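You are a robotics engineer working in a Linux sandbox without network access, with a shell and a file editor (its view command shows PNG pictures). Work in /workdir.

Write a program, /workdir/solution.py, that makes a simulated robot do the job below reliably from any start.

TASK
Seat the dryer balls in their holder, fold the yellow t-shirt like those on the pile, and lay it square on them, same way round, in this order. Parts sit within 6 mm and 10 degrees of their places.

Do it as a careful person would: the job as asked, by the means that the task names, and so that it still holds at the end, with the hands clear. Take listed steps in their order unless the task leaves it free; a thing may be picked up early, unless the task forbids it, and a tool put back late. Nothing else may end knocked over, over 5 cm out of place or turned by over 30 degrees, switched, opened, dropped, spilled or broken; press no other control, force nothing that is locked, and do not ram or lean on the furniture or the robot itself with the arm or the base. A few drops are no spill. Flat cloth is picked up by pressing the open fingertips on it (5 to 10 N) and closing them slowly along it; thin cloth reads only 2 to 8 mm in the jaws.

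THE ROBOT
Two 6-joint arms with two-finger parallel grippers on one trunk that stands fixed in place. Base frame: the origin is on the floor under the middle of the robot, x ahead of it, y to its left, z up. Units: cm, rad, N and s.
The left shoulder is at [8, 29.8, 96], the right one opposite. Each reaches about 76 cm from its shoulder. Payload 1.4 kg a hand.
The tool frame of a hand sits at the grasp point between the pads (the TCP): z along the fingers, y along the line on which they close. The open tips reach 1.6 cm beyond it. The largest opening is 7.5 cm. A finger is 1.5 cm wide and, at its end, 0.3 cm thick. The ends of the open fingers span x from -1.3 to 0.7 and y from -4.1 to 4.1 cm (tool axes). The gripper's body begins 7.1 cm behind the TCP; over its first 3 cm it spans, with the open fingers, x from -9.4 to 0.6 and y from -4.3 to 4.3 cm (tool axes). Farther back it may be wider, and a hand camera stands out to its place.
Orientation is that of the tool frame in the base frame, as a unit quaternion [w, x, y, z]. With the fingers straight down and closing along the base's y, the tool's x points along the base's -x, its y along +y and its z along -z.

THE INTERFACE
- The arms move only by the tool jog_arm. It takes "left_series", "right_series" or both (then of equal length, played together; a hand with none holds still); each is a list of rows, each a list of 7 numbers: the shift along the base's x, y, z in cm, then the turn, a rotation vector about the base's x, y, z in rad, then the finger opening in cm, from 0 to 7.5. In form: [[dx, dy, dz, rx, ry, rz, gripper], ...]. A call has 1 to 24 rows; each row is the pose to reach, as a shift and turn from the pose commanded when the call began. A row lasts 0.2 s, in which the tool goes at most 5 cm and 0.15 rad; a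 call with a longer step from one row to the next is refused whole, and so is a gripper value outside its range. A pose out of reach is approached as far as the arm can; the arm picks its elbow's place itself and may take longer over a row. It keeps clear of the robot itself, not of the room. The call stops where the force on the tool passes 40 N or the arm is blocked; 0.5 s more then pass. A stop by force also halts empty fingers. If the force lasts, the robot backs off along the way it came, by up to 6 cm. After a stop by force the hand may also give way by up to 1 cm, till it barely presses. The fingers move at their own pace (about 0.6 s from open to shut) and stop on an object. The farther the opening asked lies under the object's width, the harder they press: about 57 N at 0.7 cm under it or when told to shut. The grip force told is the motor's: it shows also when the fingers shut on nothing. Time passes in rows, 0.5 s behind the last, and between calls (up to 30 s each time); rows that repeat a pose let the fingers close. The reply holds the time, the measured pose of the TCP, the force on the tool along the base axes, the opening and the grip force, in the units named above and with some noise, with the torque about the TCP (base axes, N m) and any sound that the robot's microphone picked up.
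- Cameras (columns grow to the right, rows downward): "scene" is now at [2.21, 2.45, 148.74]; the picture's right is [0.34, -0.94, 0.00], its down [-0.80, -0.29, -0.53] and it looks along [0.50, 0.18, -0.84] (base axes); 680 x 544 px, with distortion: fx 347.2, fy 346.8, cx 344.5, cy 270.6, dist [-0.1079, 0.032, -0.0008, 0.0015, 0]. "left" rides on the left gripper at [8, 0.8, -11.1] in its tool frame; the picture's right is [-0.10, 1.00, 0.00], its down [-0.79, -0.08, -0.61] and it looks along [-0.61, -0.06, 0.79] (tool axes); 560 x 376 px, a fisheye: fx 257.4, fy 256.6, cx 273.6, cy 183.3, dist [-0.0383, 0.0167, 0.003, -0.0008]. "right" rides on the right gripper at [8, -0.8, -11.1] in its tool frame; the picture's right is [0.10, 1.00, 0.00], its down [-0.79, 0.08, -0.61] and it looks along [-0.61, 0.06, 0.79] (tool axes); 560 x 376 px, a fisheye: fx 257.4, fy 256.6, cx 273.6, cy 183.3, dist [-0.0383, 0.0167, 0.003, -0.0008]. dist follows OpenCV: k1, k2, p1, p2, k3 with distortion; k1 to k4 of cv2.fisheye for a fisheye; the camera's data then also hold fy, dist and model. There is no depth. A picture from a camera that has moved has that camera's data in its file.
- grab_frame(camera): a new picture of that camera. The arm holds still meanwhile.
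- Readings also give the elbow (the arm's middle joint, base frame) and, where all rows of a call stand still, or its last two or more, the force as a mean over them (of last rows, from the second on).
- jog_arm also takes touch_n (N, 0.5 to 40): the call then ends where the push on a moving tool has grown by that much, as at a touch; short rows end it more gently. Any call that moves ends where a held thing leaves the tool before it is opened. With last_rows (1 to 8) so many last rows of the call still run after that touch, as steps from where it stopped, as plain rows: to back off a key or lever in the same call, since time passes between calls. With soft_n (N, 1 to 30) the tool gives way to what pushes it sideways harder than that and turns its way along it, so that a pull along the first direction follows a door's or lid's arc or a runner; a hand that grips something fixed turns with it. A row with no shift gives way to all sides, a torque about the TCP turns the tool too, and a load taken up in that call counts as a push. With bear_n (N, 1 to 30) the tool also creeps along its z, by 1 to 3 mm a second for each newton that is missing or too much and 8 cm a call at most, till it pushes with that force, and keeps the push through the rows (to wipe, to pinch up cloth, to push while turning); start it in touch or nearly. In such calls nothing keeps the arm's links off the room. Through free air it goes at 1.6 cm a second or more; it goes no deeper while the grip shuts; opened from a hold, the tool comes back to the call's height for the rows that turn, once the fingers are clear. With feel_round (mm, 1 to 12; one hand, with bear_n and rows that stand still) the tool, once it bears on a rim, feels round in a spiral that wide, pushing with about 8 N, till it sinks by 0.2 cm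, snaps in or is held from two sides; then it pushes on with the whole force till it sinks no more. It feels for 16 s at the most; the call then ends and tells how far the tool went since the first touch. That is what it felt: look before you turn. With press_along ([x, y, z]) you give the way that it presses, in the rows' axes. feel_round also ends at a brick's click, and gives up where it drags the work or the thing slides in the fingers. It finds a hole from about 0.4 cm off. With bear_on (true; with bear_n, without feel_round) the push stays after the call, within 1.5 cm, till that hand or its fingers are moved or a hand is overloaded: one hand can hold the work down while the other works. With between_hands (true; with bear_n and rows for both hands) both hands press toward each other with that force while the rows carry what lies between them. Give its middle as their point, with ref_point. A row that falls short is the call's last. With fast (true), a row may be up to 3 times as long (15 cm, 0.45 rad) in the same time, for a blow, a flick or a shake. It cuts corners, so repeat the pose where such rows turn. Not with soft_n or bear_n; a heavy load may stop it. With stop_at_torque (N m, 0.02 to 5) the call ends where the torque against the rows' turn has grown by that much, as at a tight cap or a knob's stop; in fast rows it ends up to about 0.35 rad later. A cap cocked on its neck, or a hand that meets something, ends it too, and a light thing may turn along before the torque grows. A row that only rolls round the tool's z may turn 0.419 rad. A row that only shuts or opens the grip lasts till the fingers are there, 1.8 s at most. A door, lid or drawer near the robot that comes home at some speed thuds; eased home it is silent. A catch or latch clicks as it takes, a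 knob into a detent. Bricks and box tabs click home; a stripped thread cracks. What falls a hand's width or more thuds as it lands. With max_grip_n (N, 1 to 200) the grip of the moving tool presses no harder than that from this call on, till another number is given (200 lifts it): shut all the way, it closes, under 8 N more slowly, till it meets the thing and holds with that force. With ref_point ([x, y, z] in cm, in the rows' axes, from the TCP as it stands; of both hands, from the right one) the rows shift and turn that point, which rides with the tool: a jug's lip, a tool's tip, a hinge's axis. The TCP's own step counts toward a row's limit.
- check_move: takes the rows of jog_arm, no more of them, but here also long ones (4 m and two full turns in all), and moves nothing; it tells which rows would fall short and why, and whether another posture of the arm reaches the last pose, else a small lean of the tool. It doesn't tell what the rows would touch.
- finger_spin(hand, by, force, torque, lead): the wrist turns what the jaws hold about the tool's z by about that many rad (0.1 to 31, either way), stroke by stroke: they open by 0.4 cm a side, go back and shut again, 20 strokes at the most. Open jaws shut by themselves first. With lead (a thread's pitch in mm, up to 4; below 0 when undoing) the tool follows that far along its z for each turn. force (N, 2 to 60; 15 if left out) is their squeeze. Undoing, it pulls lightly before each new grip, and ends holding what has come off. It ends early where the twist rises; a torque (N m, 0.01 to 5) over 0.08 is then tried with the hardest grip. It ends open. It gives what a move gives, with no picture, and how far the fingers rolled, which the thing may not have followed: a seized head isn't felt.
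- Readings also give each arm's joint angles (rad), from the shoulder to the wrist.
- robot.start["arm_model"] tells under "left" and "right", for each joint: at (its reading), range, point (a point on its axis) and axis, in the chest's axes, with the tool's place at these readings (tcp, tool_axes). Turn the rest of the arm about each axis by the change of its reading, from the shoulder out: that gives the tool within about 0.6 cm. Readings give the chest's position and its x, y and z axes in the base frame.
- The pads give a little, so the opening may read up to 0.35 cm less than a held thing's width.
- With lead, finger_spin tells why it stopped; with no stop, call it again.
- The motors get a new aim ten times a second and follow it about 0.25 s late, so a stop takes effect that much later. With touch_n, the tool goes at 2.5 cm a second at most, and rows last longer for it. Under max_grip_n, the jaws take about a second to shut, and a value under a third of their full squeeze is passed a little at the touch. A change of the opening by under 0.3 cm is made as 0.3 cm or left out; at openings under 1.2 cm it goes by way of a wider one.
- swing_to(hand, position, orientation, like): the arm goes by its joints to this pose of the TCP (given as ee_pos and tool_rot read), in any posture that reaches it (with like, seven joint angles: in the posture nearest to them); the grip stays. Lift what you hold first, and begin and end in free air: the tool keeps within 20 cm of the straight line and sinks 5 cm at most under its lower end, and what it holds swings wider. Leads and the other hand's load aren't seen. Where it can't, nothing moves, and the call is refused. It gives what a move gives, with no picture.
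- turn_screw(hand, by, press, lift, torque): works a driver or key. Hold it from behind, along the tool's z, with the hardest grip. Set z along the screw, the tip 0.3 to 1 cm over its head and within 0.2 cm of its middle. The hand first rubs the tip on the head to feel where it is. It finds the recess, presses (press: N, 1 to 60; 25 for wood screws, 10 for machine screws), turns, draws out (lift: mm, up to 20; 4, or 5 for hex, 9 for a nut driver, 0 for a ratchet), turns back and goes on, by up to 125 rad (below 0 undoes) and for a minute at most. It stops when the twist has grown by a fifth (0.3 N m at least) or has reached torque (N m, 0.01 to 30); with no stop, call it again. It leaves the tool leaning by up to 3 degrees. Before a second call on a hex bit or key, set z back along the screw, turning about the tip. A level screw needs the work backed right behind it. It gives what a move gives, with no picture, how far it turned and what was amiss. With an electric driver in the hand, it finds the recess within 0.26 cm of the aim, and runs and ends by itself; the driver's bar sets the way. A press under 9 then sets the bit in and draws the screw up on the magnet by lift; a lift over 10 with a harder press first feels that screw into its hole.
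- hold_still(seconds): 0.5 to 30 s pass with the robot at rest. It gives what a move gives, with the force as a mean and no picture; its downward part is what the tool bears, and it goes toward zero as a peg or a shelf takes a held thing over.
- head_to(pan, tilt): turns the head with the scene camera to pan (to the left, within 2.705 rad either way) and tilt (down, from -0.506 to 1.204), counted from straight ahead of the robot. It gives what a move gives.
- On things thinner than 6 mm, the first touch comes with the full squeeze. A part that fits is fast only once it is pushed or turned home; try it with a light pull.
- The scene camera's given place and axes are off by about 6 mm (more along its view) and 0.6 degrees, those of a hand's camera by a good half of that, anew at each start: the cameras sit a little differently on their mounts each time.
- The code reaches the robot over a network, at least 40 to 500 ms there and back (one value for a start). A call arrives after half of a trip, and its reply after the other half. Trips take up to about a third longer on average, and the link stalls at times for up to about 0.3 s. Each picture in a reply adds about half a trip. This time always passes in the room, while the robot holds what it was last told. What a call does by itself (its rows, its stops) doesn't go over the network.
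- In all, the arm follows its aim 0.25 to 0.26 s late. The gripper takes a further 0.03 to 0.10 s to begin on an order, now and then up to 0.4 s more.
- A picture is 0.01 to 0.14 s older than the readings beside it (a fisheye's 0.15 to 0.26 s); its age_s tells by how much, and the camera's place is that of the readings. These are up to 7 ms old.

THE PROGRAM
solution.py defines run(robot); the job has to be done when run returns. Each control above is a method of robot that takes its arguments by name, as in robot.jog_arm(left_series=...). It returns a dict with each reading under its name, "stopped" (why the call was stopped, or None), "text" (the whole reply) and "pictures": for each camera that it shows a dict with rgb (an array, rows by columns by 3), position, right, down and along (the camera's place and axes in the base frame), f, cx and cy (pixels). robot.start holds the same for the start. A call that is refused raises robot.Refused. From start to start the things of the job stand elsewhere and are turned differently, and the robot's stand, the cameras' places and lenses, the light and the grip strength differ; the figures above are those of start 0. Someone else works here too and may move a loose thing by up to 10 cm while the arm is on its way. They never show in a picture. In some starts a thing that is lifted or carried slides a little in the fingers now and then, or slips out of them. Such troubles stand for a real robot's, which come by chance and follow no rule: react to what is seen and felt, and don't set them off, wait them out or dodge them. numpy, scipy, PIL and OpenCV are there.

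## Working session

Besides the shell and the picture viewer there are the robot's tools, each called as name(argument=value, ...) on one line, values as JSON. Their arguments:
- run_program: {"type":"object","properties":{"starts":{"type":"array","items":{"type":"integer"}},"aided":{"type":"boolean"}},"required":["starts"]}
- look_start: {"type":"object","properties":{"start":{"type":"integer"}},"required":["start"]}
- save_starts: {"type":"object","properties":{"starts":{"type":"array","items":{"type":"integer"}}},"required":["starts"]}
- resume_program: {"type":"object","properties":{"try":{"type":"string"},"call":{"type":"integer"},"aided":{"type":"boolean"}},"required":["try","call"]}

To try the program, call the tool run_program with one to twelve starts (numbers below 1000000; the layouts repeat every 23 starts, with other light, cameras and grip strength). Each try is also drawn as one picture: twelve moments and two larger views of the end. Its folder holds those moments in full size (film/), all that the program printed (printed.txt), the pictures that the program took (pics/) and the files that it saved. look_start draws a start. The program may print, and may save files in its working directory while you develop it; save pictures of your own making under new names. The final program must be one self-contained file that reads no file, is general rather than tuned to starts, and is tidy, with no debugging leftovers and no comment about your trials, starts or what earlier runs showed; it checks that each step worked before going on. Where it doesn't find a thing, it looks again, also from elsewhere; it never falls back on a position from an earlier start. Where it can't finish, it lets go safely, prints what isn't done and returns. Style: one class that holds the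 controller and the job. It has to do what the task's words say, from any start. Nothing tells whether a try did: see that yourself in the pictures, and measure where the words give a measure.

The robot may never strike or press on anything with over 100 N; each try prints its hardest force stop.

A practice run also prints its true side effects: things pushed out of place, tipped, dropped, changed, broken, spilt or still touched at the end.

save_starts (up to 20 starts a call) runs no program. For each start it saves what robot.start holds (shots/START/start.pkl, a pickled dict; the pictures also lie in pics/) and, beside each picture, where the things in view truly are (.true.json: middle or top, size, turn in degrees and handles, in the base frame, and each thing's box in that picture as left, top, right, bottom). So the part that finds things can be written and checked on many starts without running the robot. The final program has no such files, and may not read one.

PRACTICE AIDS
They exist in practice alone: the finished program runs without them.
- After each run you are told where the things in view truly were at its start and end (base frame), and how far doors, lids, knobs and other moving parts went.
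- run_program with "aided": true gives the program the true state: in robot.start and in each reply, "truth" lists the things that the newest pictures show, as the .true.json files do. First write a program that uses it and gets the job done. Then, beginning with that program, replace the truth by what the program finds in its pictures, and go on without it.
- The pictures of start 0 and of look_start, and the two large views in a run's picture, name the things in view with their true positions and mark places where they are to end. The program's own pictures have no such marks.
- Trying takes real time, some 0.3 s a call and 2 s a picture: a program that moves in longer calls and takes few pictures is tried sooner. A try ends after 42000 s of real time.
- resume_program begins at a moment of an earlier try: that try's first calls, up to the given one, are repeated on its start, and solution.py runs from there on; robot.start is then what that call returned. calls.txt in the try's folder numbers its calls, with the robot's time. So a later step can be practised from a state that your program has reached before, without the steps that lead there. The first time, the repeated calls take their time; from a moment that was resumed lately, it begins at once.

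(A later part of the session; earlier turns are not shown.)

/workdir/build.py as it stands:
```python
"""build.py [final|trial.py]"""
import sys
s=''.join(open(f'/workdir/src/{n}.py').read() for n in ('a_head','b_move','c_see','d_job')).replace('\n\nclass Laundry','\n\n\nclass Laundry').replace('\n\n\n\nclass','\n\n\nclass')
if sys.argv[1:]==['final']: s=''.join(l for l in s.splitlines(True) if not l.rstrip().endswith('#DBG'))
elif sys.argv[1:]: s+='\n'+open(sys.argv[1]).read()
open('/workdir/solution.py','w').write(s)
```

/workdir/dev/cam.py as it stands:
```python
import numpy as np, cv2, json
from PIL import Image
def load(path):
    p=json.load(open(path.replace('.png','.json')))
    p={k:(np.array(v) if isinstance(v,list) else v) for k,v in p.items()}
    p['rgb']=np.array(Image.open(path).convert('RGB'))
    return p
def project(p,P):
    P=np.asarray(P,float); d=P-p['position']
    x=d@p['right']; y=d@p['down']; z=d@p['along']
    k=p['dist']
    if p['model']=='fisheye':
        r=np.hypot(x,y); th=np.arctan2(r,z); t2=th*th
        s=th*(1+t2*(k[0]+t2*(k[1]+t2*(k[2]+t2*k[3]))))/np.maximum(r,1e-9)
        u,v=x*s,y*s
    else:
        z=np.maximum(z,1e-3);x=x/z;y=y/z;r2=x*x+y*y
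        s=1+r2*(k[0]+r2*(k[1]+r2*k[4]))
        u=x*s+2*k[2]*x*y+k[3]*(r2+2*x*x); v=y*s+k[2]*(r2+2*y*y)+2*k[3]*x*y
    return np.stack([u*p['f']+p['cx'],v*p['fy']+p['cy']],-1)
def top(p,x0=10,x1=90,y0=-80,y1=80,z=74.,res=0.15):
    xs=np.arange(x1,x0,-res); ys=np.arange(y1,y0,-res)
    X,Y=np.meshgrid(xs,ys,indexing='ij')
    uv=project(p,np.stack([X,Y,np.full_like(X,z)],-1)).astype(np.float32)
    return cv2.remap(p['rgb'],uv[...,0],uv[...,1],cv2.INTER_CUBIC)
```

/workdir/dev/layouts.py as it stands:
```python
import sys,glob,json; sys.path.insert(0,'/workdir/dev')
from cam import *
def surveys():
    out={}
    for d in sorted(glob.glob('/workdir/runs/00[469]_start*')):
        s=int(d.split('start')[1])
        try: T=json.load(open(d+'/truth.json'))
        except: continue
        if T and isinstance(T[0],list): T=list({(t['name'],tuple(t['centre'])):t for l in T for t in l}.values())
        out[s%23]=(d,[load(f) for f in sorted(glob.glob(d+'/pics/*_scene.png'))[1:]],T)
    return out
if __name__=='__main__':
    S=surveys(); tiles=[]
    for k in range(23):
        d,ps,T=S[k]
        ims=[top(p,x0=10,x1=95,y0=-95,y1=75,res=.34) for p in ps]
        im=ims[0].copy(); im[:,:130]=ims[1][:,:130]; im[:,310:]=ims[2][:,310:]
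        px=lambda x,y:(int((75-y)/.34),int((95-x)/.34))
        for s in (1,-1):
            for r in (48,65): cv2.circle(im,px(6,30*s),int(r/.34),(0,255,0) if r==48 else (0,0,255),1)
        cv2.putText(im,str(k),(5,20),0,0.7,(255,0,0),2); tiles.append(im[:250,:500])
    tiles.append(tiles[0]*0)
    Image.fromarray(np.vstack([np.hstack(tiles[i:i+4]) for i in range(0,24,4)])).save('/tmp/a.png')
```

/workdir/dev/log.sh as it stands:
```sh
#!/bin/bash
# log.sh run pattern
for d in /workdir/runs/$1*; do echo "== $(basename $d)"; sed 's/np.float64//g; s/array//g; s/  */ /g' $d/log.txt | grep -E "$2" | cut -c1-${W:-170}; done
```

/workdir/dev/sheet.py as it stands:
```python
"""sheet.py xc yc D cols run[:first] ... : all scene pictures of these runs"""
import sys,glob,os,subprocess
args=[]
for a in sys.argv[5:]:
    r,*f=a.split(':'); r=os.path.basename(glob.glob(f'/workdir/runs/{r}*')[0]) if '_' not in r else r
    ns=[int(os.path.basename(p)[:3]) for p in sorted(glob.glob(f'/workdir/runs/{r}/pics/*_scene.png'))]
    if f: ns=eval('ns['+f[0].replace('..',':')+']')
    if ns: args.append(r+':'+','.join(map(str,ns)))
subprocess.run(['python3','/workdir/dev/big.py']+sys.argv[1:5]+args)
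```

View /tmp/a1.png

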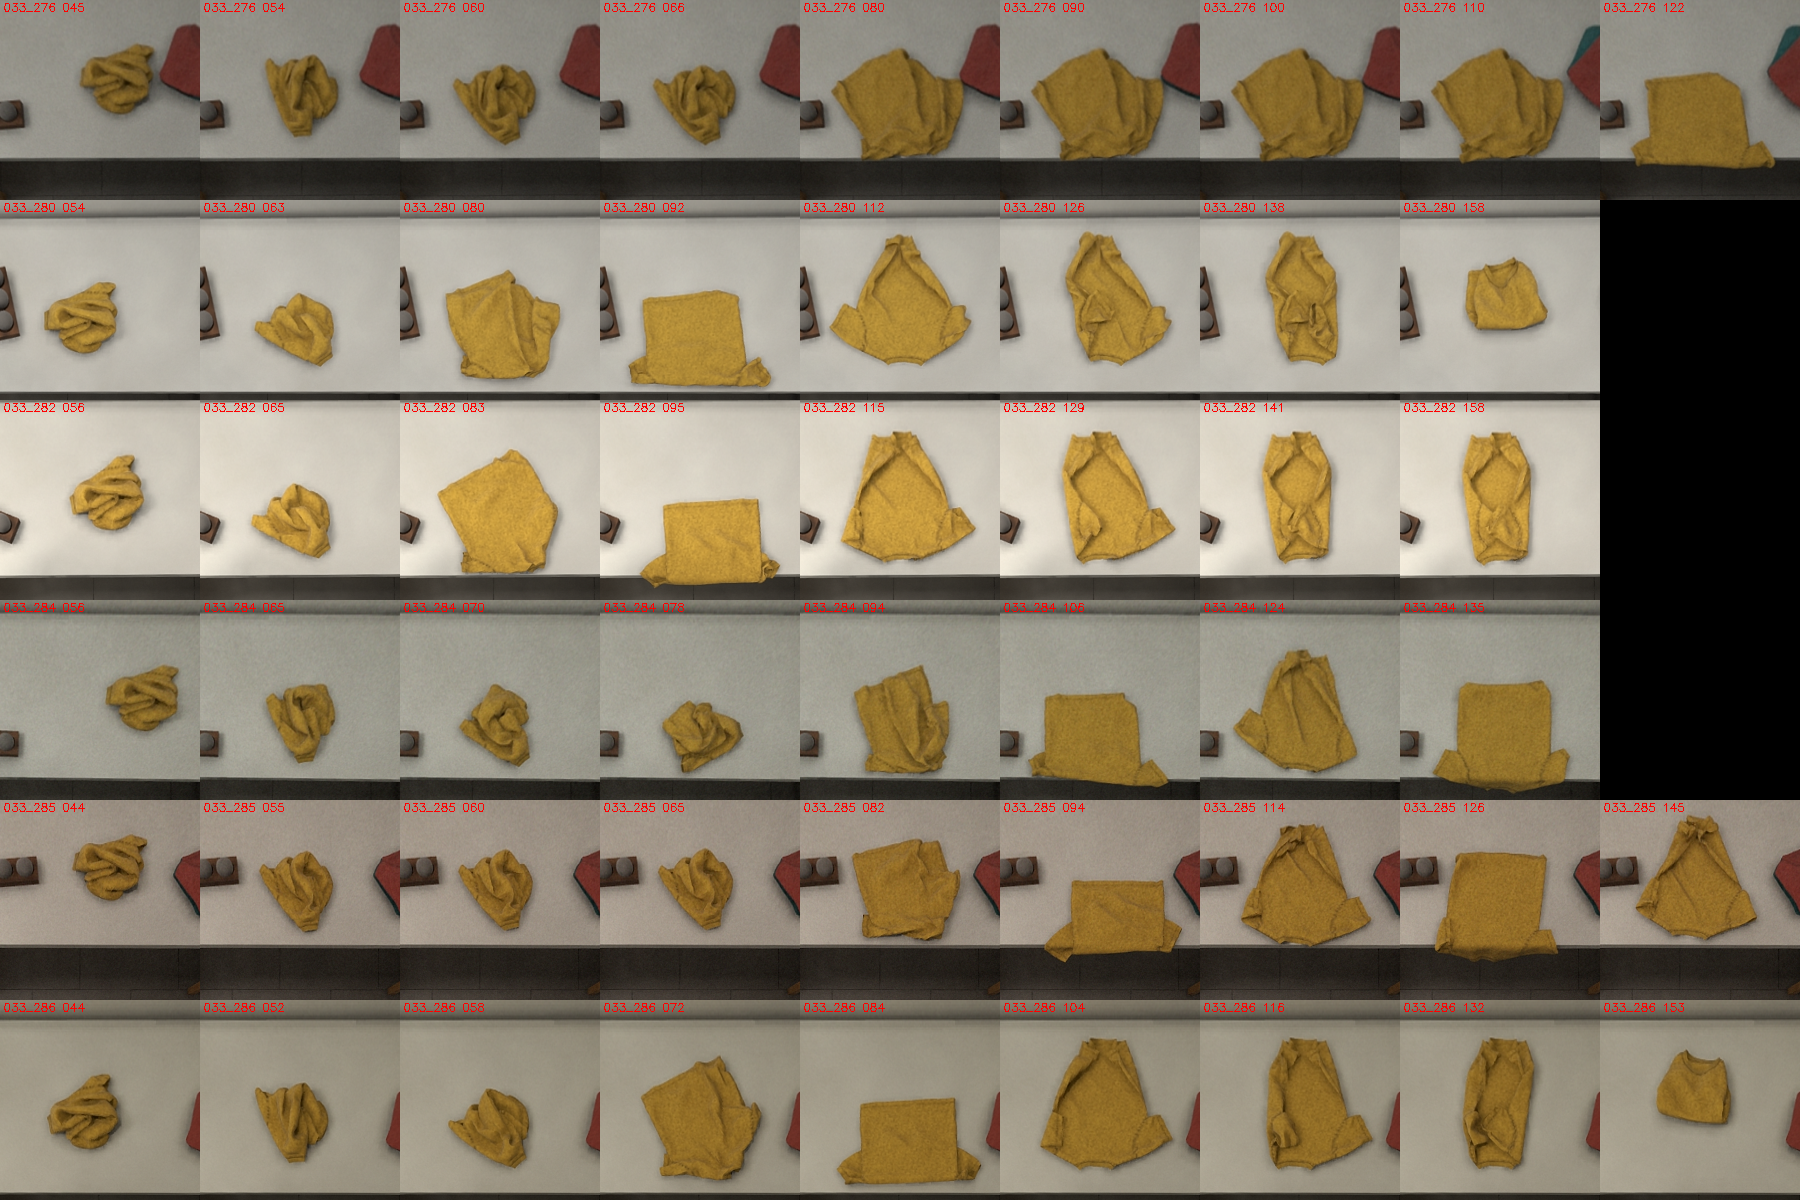

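View /tmp/a.png

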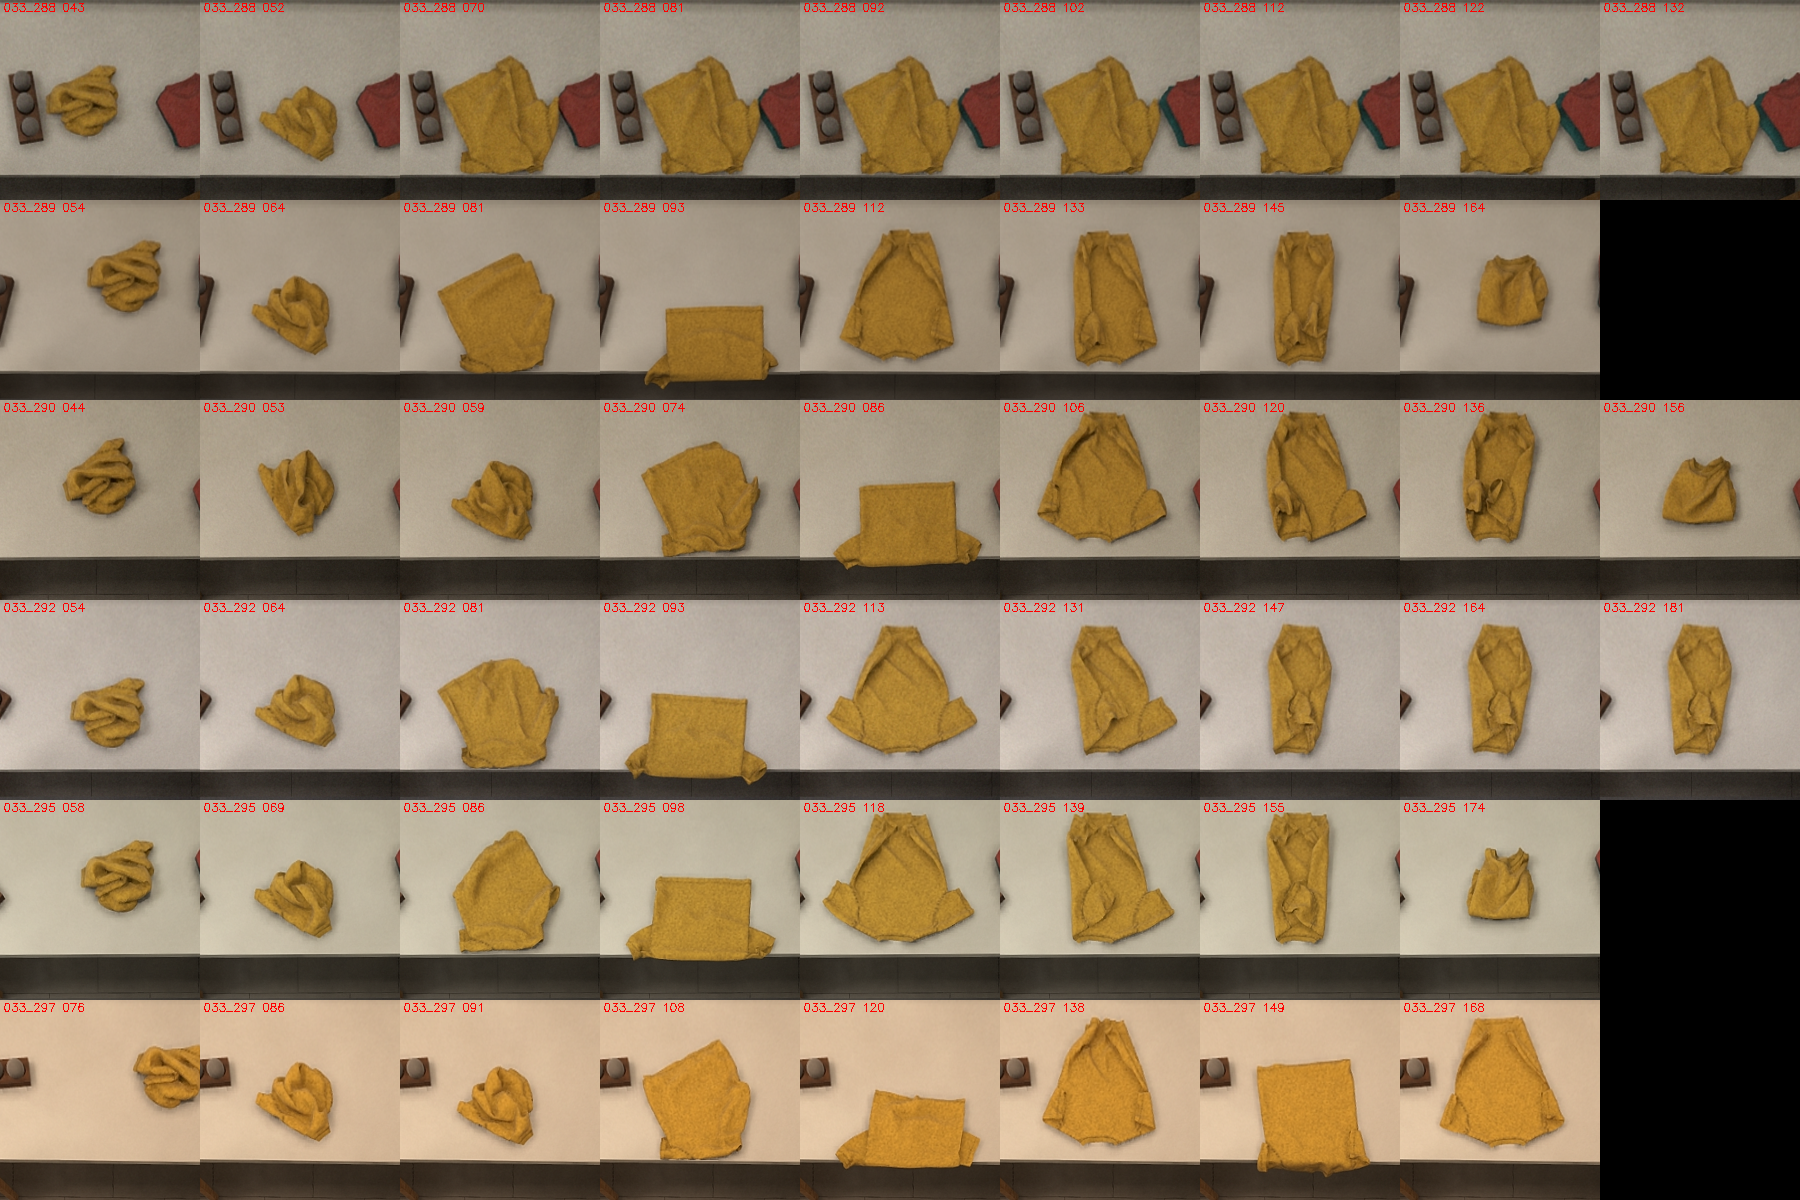

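```bash
cd /workdir; S=170 D=60 python3 dev/stage.py 11 030_start253 030_start254 030_start255 030_start257 030_start258 030_start261 030_start262 030_start263 030_start265 030_start268 030_start269 030_start273; python3 dev/layouts.py 2>/dev/null | head -40; cat dev/lanes.py dev/mock2.py dev/mockall.sh
```

```text
import sys; sys.argv=sys.argv[:1]
exec(open('/workdir/dev/mock2.py').read())
for st in range(23):
    g={}; exec(open('/workdir/solution.py').read(),g); g['note']=lambda *a:None
    m=Mock(st,g); j=m.job=g['LaundryJob'](m); j.survey(); j.choose_lane()
    x,y=j.obstacles[:,:2].T; hs=j.obstacles[:,2]>78.5
    print(st,'edge %.1f hem %.1f lane %d'%(j.edge,j.hem,j.lane),'holder',j.holder.centre.round(),round(j.holder.yaw),'ymin %.0f'%y[hs].min(),'pile',j.pile.centre.round(),round(j.pile.yaw),'ymax %.0f'%y[~hs].max())
"""kinematic stand-in: mock2.py layouts..."""
import pickle,numpy as np,sys,os,builtins,time
sys.path.insert(0,'/workdir/dev')
from data import data
from cam import load
from scipy.spatial.transform import Rotation as Rot
D=data()
class Refused(Exception): pass
def turned(path,c,c1,a=0):
    p=load('/workdir/runs/'+path+'_scene.png'); R=Rot.from_euler('z',a,degrees=True)
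    p['position']=R.apply(p['position']-[*c,0])+[*c1,0]
    for k in('right','down','along'): p[k]=R.apply(p[k])
    return p
class Mock:
    Refused=Refused
    def __init__(s,st,g):
        s.start=pickle.load(open(f'/workdir/shots/{st}/start.pkl','rb')); s.n={k:v for k,v in s.start.items()}; s.g=g; s.st=st; s.tag=''; s.cmd={h:np.array(s.n[h+'_ee_pos']) for h in('left','right')}
    def check_move(s,**kw): return {'text':'every row is in reach'}
    def jog_arm(s,**kw):
        n=dict(s.n); g=s.g
        for h in('left','right'):
            rows=kw.get(h+'_series')
            if not rows: continue
            assert len(rows)<=24
            p=s.cmd[h];q=n[h+'_tool_rot'];R=Rot.from_quat([*q[1:],q[0]]); pr=np.zeros(7); bad=[]; low=[]
            for r in np.array(rows):
                assert np.linalg.norm(r[:3]-pr[:3])<=5 and (Rot.from_rotvec(r[3:6])*Rot.from_rotvec(pr[3:6]).inv()).magnitude()<=.15 and 0<=r[6]<=7.5,(r,pr,s.tag)
                pr=r; Q=Rot.from_rotvec(r[3:6])*R; tip=p+r[:3]+Q.apply(g['TIP']); m=g['posture'](h,tip,Q)
                if g['trunk_gap'](tip,Q)<0.5: bad.append((np.round(tip),round(g['trunk_gap'](tip,Q),1),'TRUNK'))
                if m[0]<0.0: bad.append((np.round(tip),round(m[0],2)))
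                t=tip.copy(); t[2]=max(t[2],74.3); low.append(s.job.headroom(t,Q))
            if bad: print('  UNREACH',s.tag,h,len(bad),min(bad,key=lambda b:b[1]))
            if min(low)<0.8: print('  LOW',s.tag,h,round(min(low),1))
            q=Q.as_quat(); s.cmd[h]=p+pr[:3]; n[h+'_ee_pos']=list(p+pr[:3]+[0,0,max(0,74.3-tip[2])]); n[h+'_tool_rot']=[q[3],*q[:3]]; n[h+'_opening']=4.6 if pr[6]==4.0 and s.tag=='balls' else max(pr[6],.3); N=len(rows)
        n['t']=round(n['t']+N*.2+.7,1); n['stopped']=None; s.n=n; return n
    def head_to(s,**kw): return s.n
    def grab_frame(s,camera):
        P=dict(s.start['pictures']); j=s.job; t=s.tag; to=(j.hem,j.lane)
        P['scene']={'turn_heap':lambda:turned('016_start85/pics/042',(44,-4),(j.front+12,j.lane)),
          'shake_out_heap':lambda:turned('016_start85/pics/054',(63,0),(j.front+32,j.lane)),'hang_by_sleeves':lambda:turned('030_start255/pics/200',(56.4,-11),(max(j.edge-.5,26)+21.5,j.lane)),
          'hang_by_hem':lambda:turned('018_start85/pics/078',(66.2,-3.3),to),'fold_sideleft':lambda:turned('018_start85/pics/094',(66.2,-3.3),to),
          'fold_cornerleft':lambda:turned('018_start85/pics/094',(66.2,-3.3),to),'fold_sideright':lambda:turned('015_start85/pics/106',(66.5,-3.3),to),
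          'fold_cornerright':lambda:turned('015_start85/pics/106',(66.5,-3.3),to),'fold_in_half':lambda:turned('030_start255/pics/271',(59.5,-13.5),(max(57,j.edge+23),j.lane)) if s.n['left_opening']>1 else turned('015_start85/pics/106',(66.5,-3.3),to),
          'carry_to_pile':lambda:turned('021_start85/pics/142',(47.6,-49.7),j.pile.centre,j.pile.yaw+25)}.get(t,lambda:D[s.st]['pics'][0])()
        return {'pictures':P}
for st in map(int,sys.argv[1:]):
    g={}; exec(open('/workdir/solution.py').read(),g)
    if not os.environ.get('V'): g['note']=lambda *a: print(' ',m.tag,*[round(float(x),1) if isinstance(x,float) else x for x in a]) if a[0] in('FAILED','PUSH','  NO STANCE','LANE','CORNER') or a[0]=='  stance' and a[-1]>45 else None
    print('==',st); m=Mock(st,g); J=g['LaundryJob']; j=m.job=J(m)
    for name in 'turn_heap shake_out_heap hang_by_sleeves hang_by_hem fold_side fold_in_half carry_to_pile'.split():
        def w(*a,f=getattr(j,name),name=name,**k):
            m.tag=name+(a[1] if name in('fold_side',) else ''); r=f(*a,**k)
            if name=='shake_out_heap': m.tag=name
            return r
        setattr(j,name,w)
    def balls():
        j.survey(); m.tag='balls'; j.ball_in_view=lambda p,place: place; j.holder_in_view=lambda p: j.holder; B=j.find_loose_balls()
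        for k,b in enumerate(B):
            j.find_loose_balls=lambda:[b]
            j.fetch_ball(); j.seat_ball(k); j.park('left','right')
        m.tag=''; j.survey=lambda:(j.park('left','right'),j.look())
    j.seat_balls=balls; t=time.time()
    j.run(); print(m.n['t'],'cpu',round(time.time()-t))
cd /workdir; python3 build.py; (python3 dev/mock2.py 0 1 2 3 4 5 6 7 8 9 10 11 > /tmp/m1 2>&1 &  python3 dev/mock2.py 12 13 14 15 16 17 18 19 20 21 22 > /tmp/m2 2>&1; wait); cat /tmp/m1 /tmp/m2 | sed 's/np.float64//g; s/array//g; s/  */ /g' | cut -c1-150 | grep -v -E '^Done|cpu' | tr '\n' ';' | sed 's/==/\n/g'Traceback (most recent call last):
  File "/workdir/dev/stage.py", line 8, in <module>
    lane=float(re.search(r'LANE (\S+)',log)[1]); T=[float(t) for t in re.findall(r'LOOK (\S+)',log)]
               ~~~~~~~~~~~~~~~~~~~~~~~~~~~~^^^
TypeError: 'NoneType' object is not subscriptable
```

View /tmp/a.png

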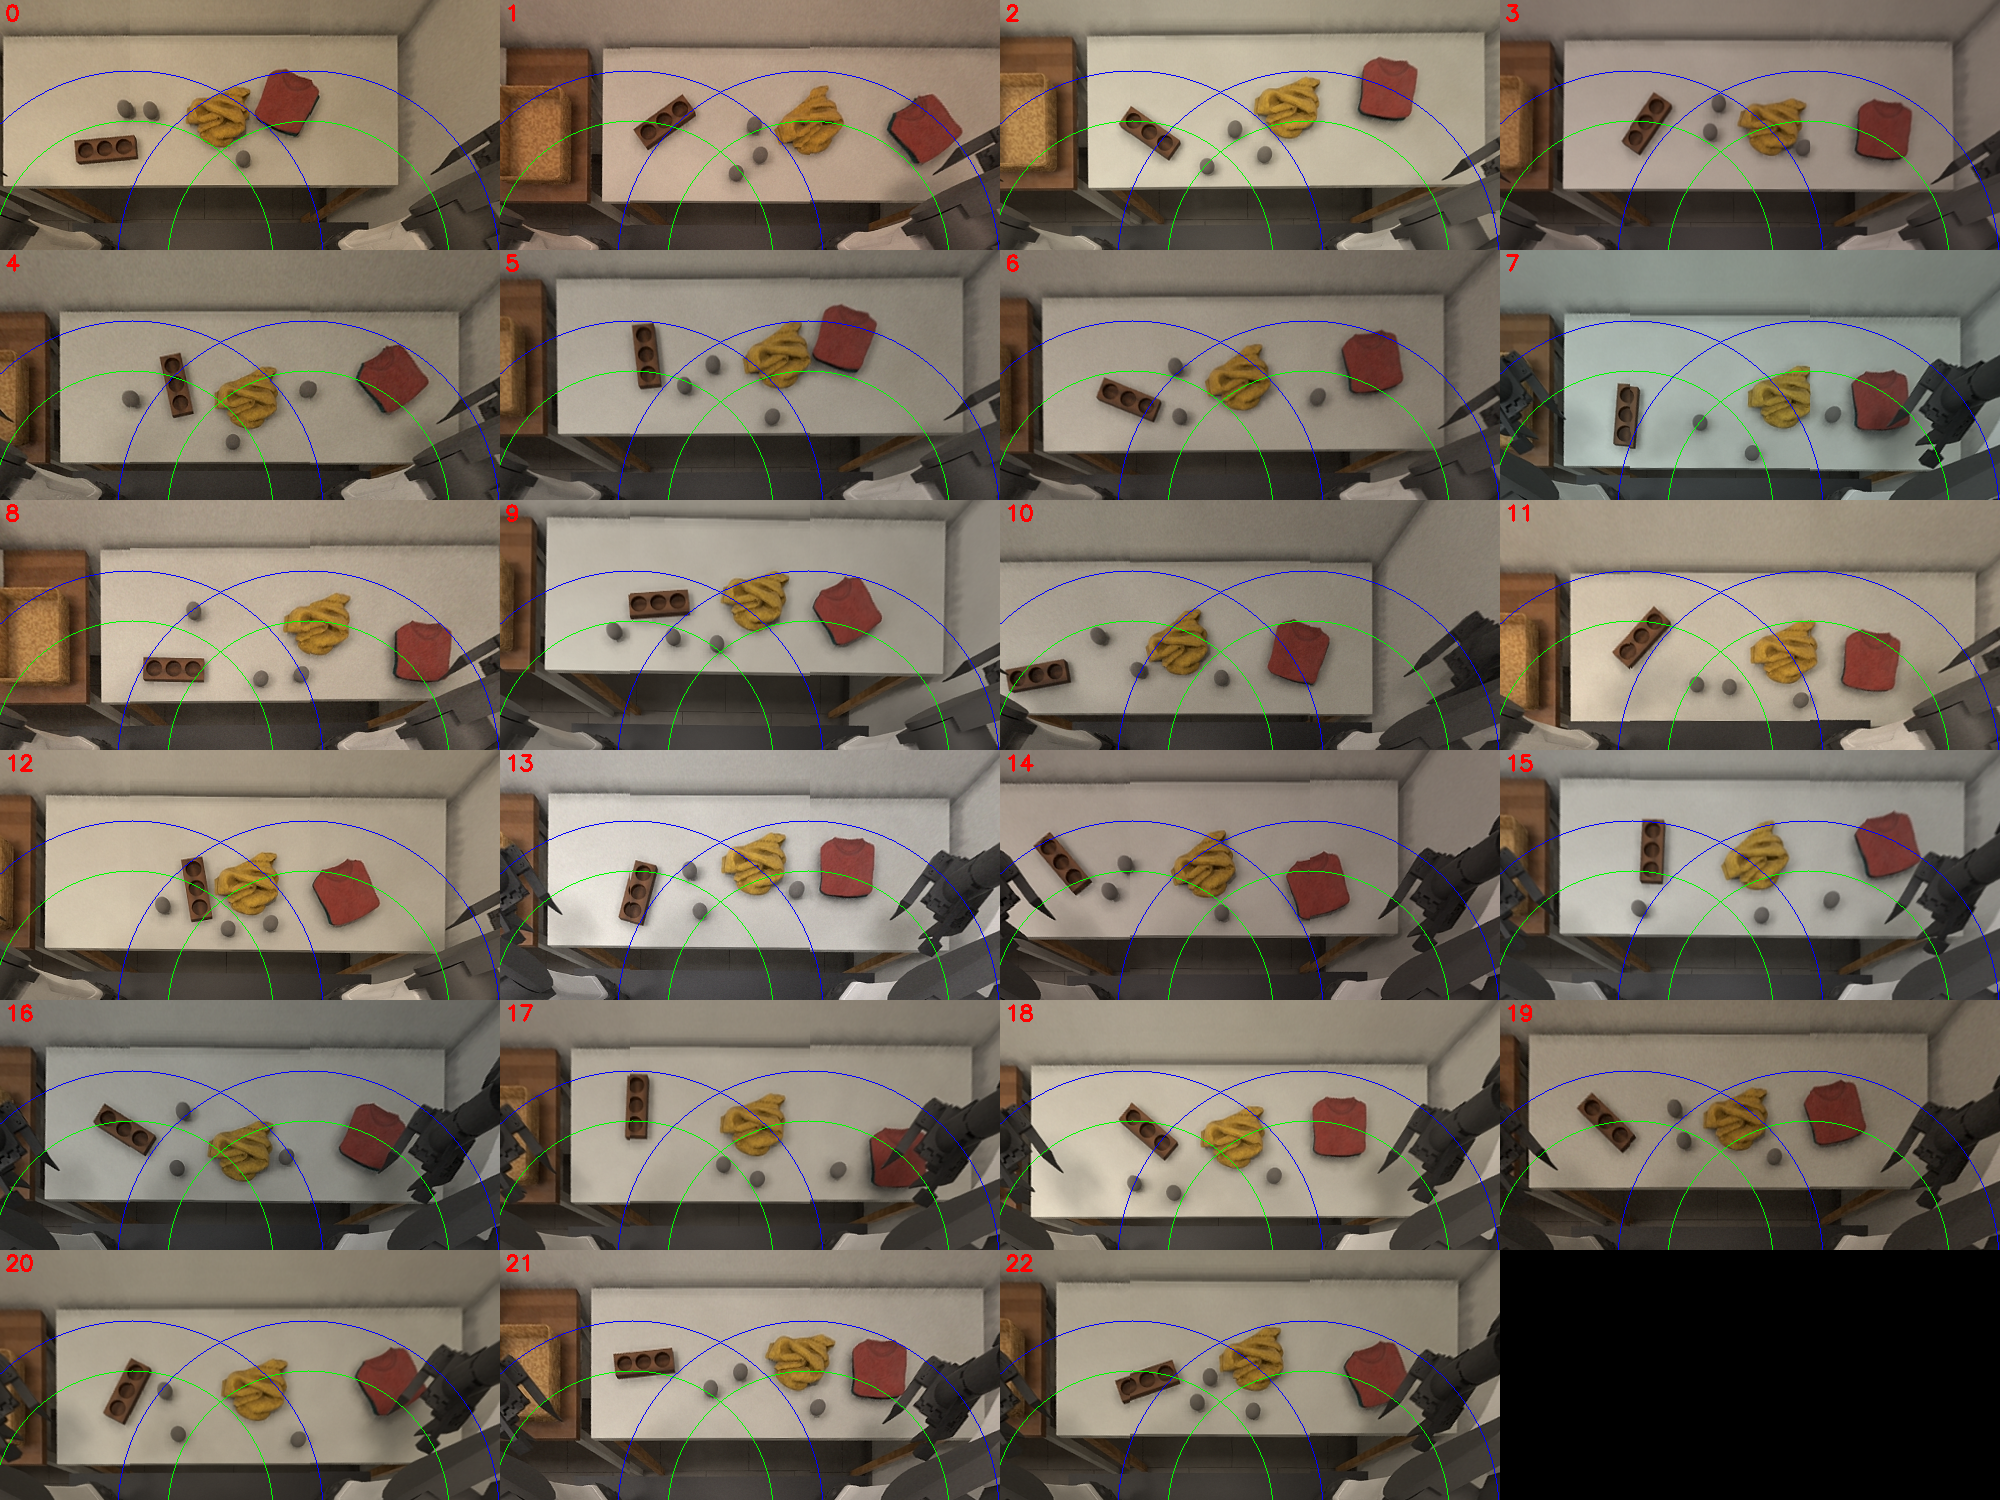

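```bash
cd /workdir; L=$(grep -l LANE runs/030*/log.txt | cut -d/ -f2); S=170 D=60 python3 dev/stage.py 11 $L; python3 build.py; python3 dev/lanes.py
```

```text
0 edge 31.8 hem 70.0 lane 7 holder [44. 39.] 95 ymin 28 pile [ 58. -21.] -23 ymax -10
1 edge 26.4 hem 68.0 lane -10 holder [53. 19.] 126 ymin 9 pile [ 49. -67.] 38 ymax -54
2 edge 31.2 hem 70.0 lane -11 holder [49. 23.] 54 ymin 13 pile [ 63. -55.] -8 ymax -45
3 edge 30.4 hem 72.0 lane -4 holder [52. 25.] 145 ymin 16 pile [ 49. -54.] -5 ymax -44
4 edge 22.8 hem 66.0 lane -15 holder [48. 15.] -168 ymin 9 pile [ 50. -55.] 38 ymax -43
5 edge 32.4 hem 74.0 lane -4 holder [58. 25.] -175 ymin 20 pile [ 63. -40.] -19 ymax -29
6 edge 26.8 hem 68.0 lane -4 holder [44. 31.] 68 ymin 20 pile [ 55. -50.] 11 ymax -39
7 edge 20.8 hem 66.0 lane -1 holder [38. 32.] 175 ymin 27 pile [ 43. -53.] 3 ymax -44
8 edge 26.4 hem 65.0 lane -18 holder [37. 16.] 88 ymin 6 pile [ 41. -66.] -4 ymax -57
9 edge 36.2 hem 72.0 lane -8 holder [59. 21.] 94 ymin 10 pile [ 55. -41.] 30 ymax -29
10 edge 22.2 hem 66.0 lane 10 holder [35. 60.] 99 ymin 50 pile [ 42. -25.] -16 ymax -14
11 edge 20.2 hem 66.0 lane -4 holder [48. 26.] 138 ymin 17 pile [ 39. -48.] -7 ymax -38
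12 edge 27.0 hem 67.0 lane -14 holder [47.  8.] -170 ymin 3 pile [ 45. -41.] 24 ymax -29
13 edge 27.8 hem 69.0 lane -4 holder [46. 27.] 166 ymin 21 pile [ 54. -41.] -2 ymax -32
14 edge 31.6 hem 73.0 lane 4 holder [56. 53.] -140 ymin 44 pile [ 47. -32.] 16 ymax -21
15 edge 31.8 hem 73.0 lane -5 holder [60. 23.] 178 ymin 19 pile [ 61. -55.] 15 ymax -44
16 edge 26.6 hem 68.0 lane -4 holder [50. 32.] 57 ymin 22 pile [ 47. -49.] -26 ymax -37
17 edge 26.4 hem 68.0 lane -3 holder [58. 28.] 177 ymin 24 pile [ 39. -58.] 4 ymax -49
18 edge 21.2 hem 62.0 lane -6 holder [50. 24.] 50 ymin 14 pile [ 50. -39.] 1 ymax -30
19 edge 31.0 hem 72.0 lane 0 holder [53. 39.] 46 ymin 29 pile [ 54. -37.] 16 ymax -26
20 edge 22.2 hem 66.0 lane -1 holder [46. 31.] 153 ymin 23 pile [ 48. -55.] 26 ymax -43
21 edge 30.8 hem 72.0 lane -7 holder [56. 26.] 97 ymin 15 pile [ 53. -52.] -2 ymax -43
22 edge 32.0 hem 71.0 lane -10 holder [50. 24.] 109 ymin 14 pile [ 50. -51.] 22 ymax -39
```

View /tmp/a.png

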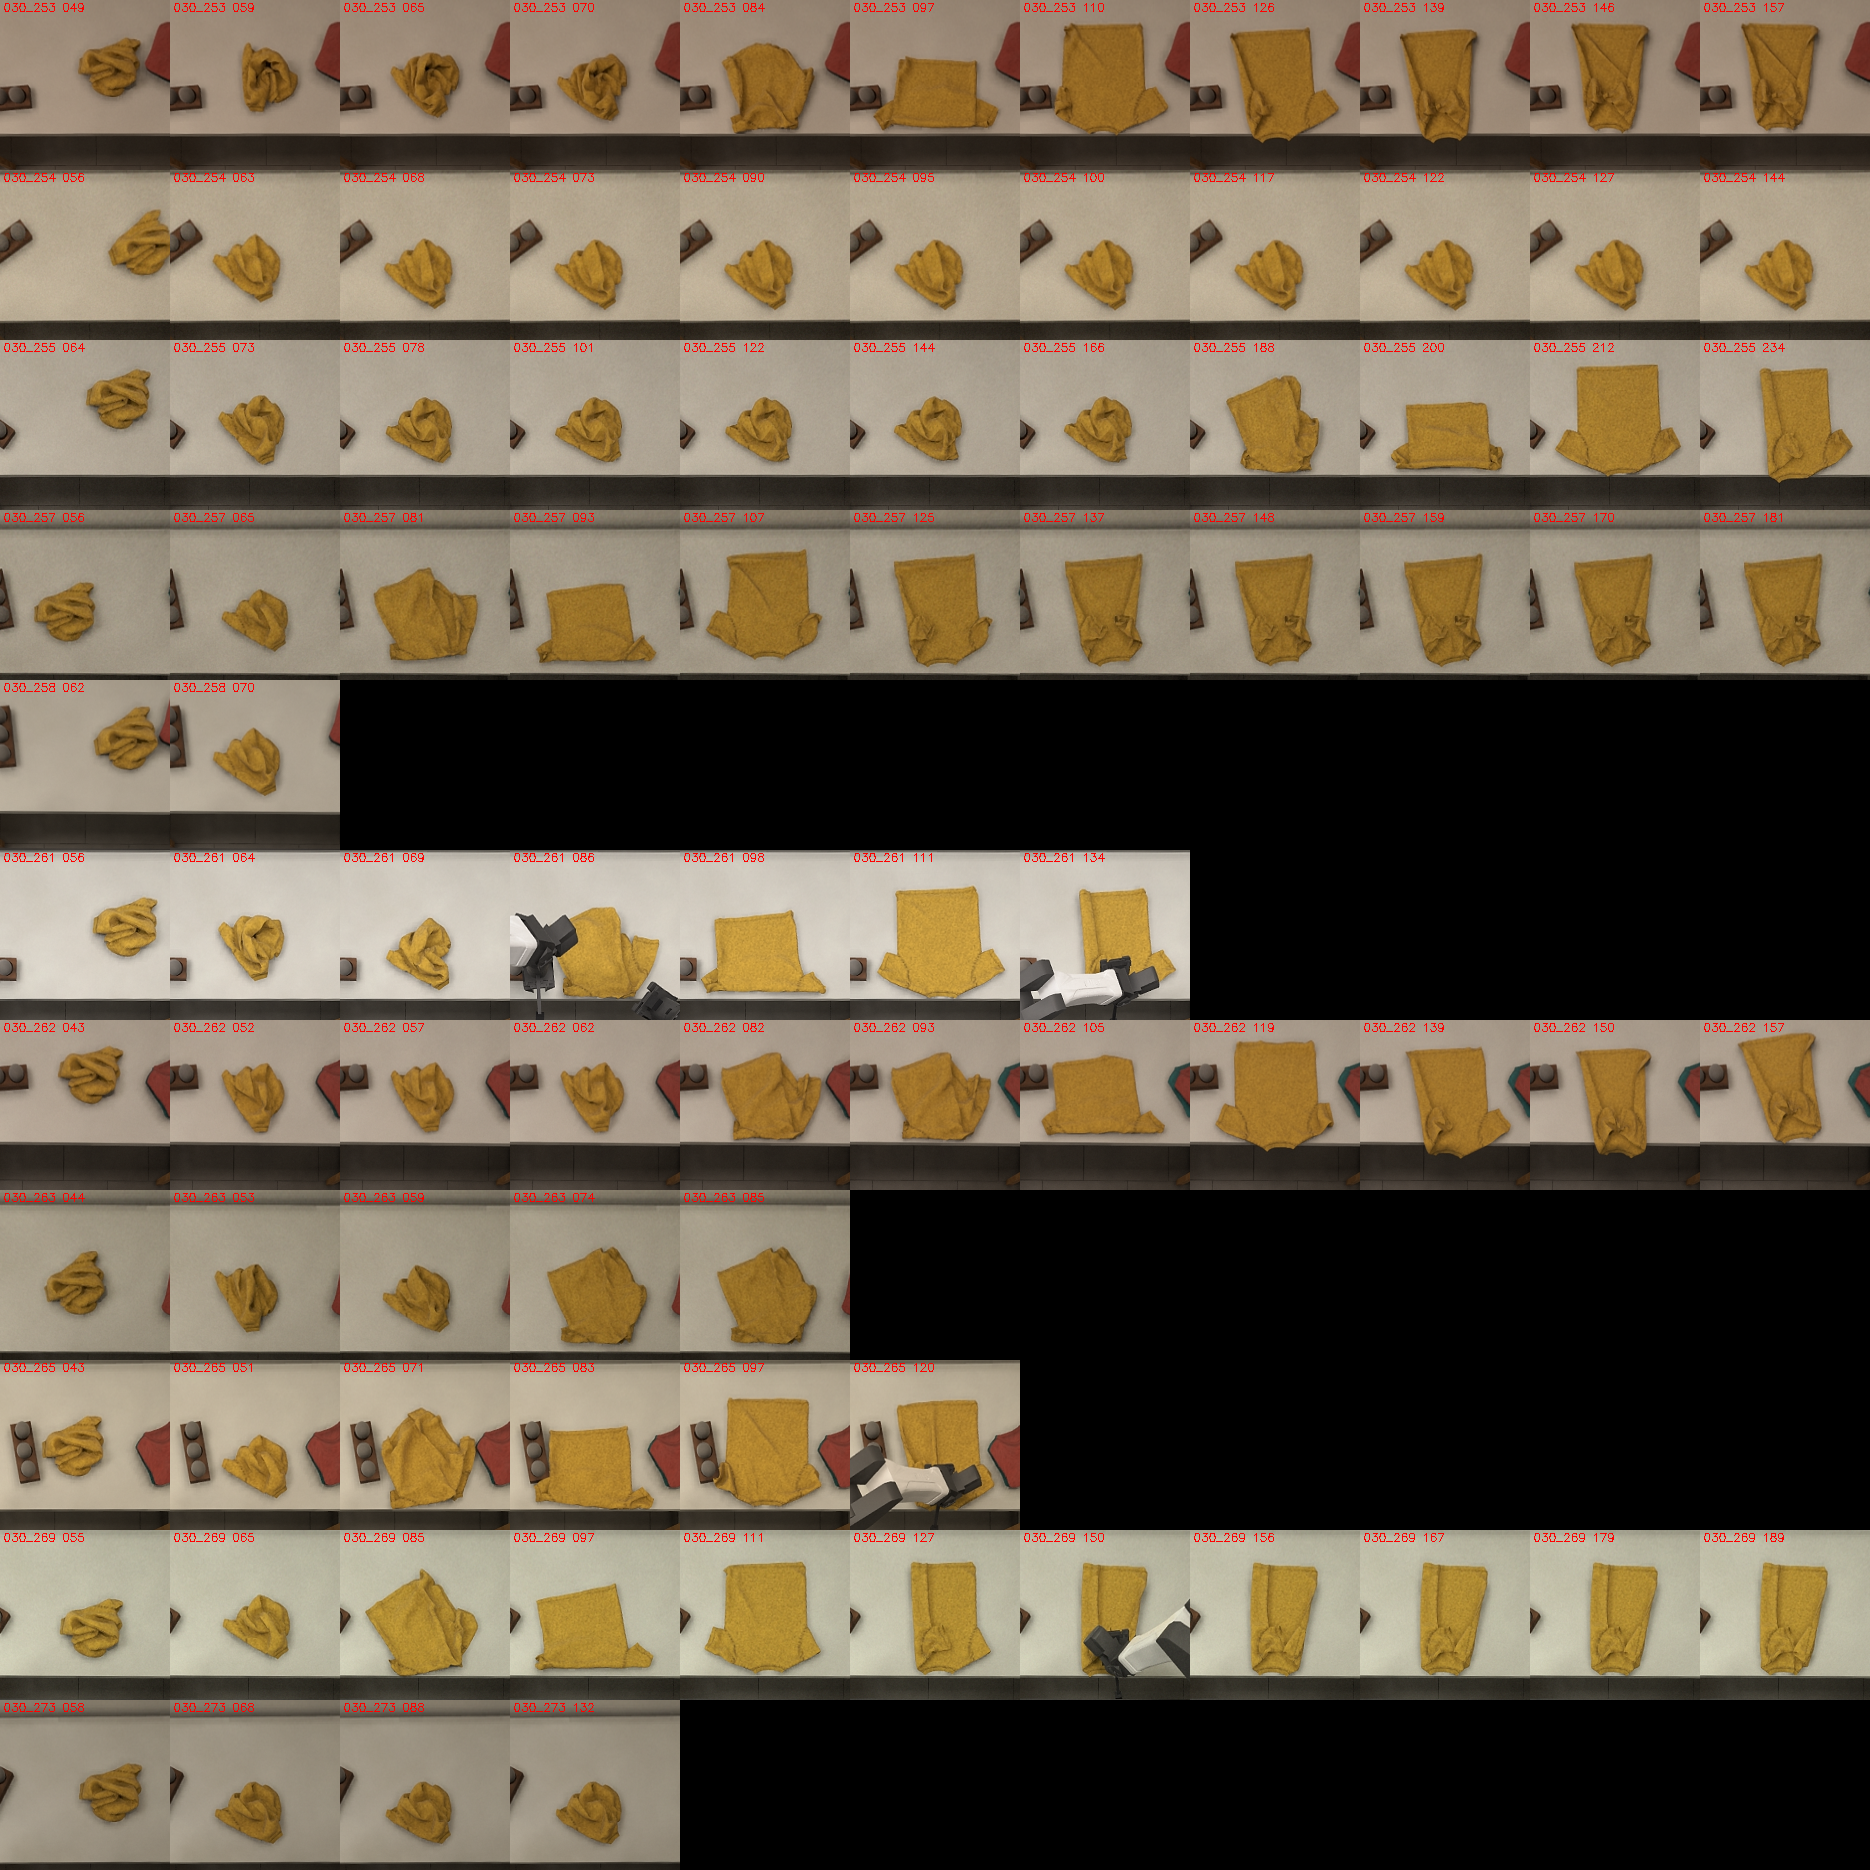

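```bash
cd /workdir; S=230 python3 dev/sheet.py 49 -3 50 8 015_start85:-8.. 015_start16:-8.. 015_start39:-8.. 015_start62:-8.. 015_start108:-8.. 015_start131:-8.. ; cat dev/probe2.py | head -60; W=260 dev/log.sh 033 'refused' | head -40
```

```text
import json,glob,re,collections,numpy as np
from scipy.optimize import least_squares
g={}; exec(open('/workdir/src/a_head.py').read(),g); Rot=g['Rot']
why=collections.Counter(); B=[]; ys=np.arange(19,1.5,-1.0)
for f in glob.glob('/workdir/runs/032*/probe.jsonl'):
    for l in open(f):
        d=json.loads(l); ms=re.findall(r'\(row (\d+): ([^;]*); short by (\S+) cm',d['t'])
        if not ms: why['ok']+=1; continue
        m=min(ms,key=lambda m:int(m[0])); r=int(m[0]); why[(m[1][:35],r>2)]+=1
        if r>2 and 'other' in m[1]:
            y=ys[r-2]+0.5
            B.append([(np.array(d[h][0])+(0,s*y,0),Rot.from_quat(d[h][1])) for h,s in(('left',1),('right',-1))])
print(why,len(B)); print(d['t'])
T=np.array([[p[0] for p in b] for b in B]); M=np.array([[p[1].as_matrix() for p in b] for b in B])
A=np.array([[g['posture'](h,*p)[1][[2,3,4]] for h,p in zip(g['HANDS'],b)] for b in B])
def each(v):
    S=v[3:].reshape(-1,3); P=T[:,:,None]+np.einsum('nhij,kj->nhki',M,np.c_[S[:,0],0*S[:,0],S[:,1]])
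    P=np.concatenate([P,A],2); R=np.r_[S[:,2],v[:3]]
    return np.linalg.norm(P[:,0,:,None]-P[:,1,None],axis=-1)-R[:,None]-R
for S in ([[-2.8,-1.5,5],[8.4,-13.8,3],[-4.3,-8.4,7]],[[-2.8,-1.5,5],[8.4,-13.8,3],[-4.3,-8.4,7],[-4,-14,6]]):
    v=np.r_[4,5,5,np.ravel(S)]; f=lambda v:each(v).min((1,2))
    v=least_squares(f,v,loss='soft_l1',f_scale=.4).x
    e=each(v); n=e.shape[1]; k=e.reshape(len(e),-1).argmin(1)
    print(v[:3].round(1),v[3:].reshape(-1,3).round(1).tolist(),np.percentile(f(v),[1,5,25,50,75,95,99]).round(1),np.bincount(np.r_[k//n,k%n]))
== 033_start276
== 033_start280
== 033_start282
== 033_start284
== 033_start285
== 033_start286
== 033_start288
== 033_start289
== 033_start290
== 033_start292
== 033_start295
== 033_start297
```

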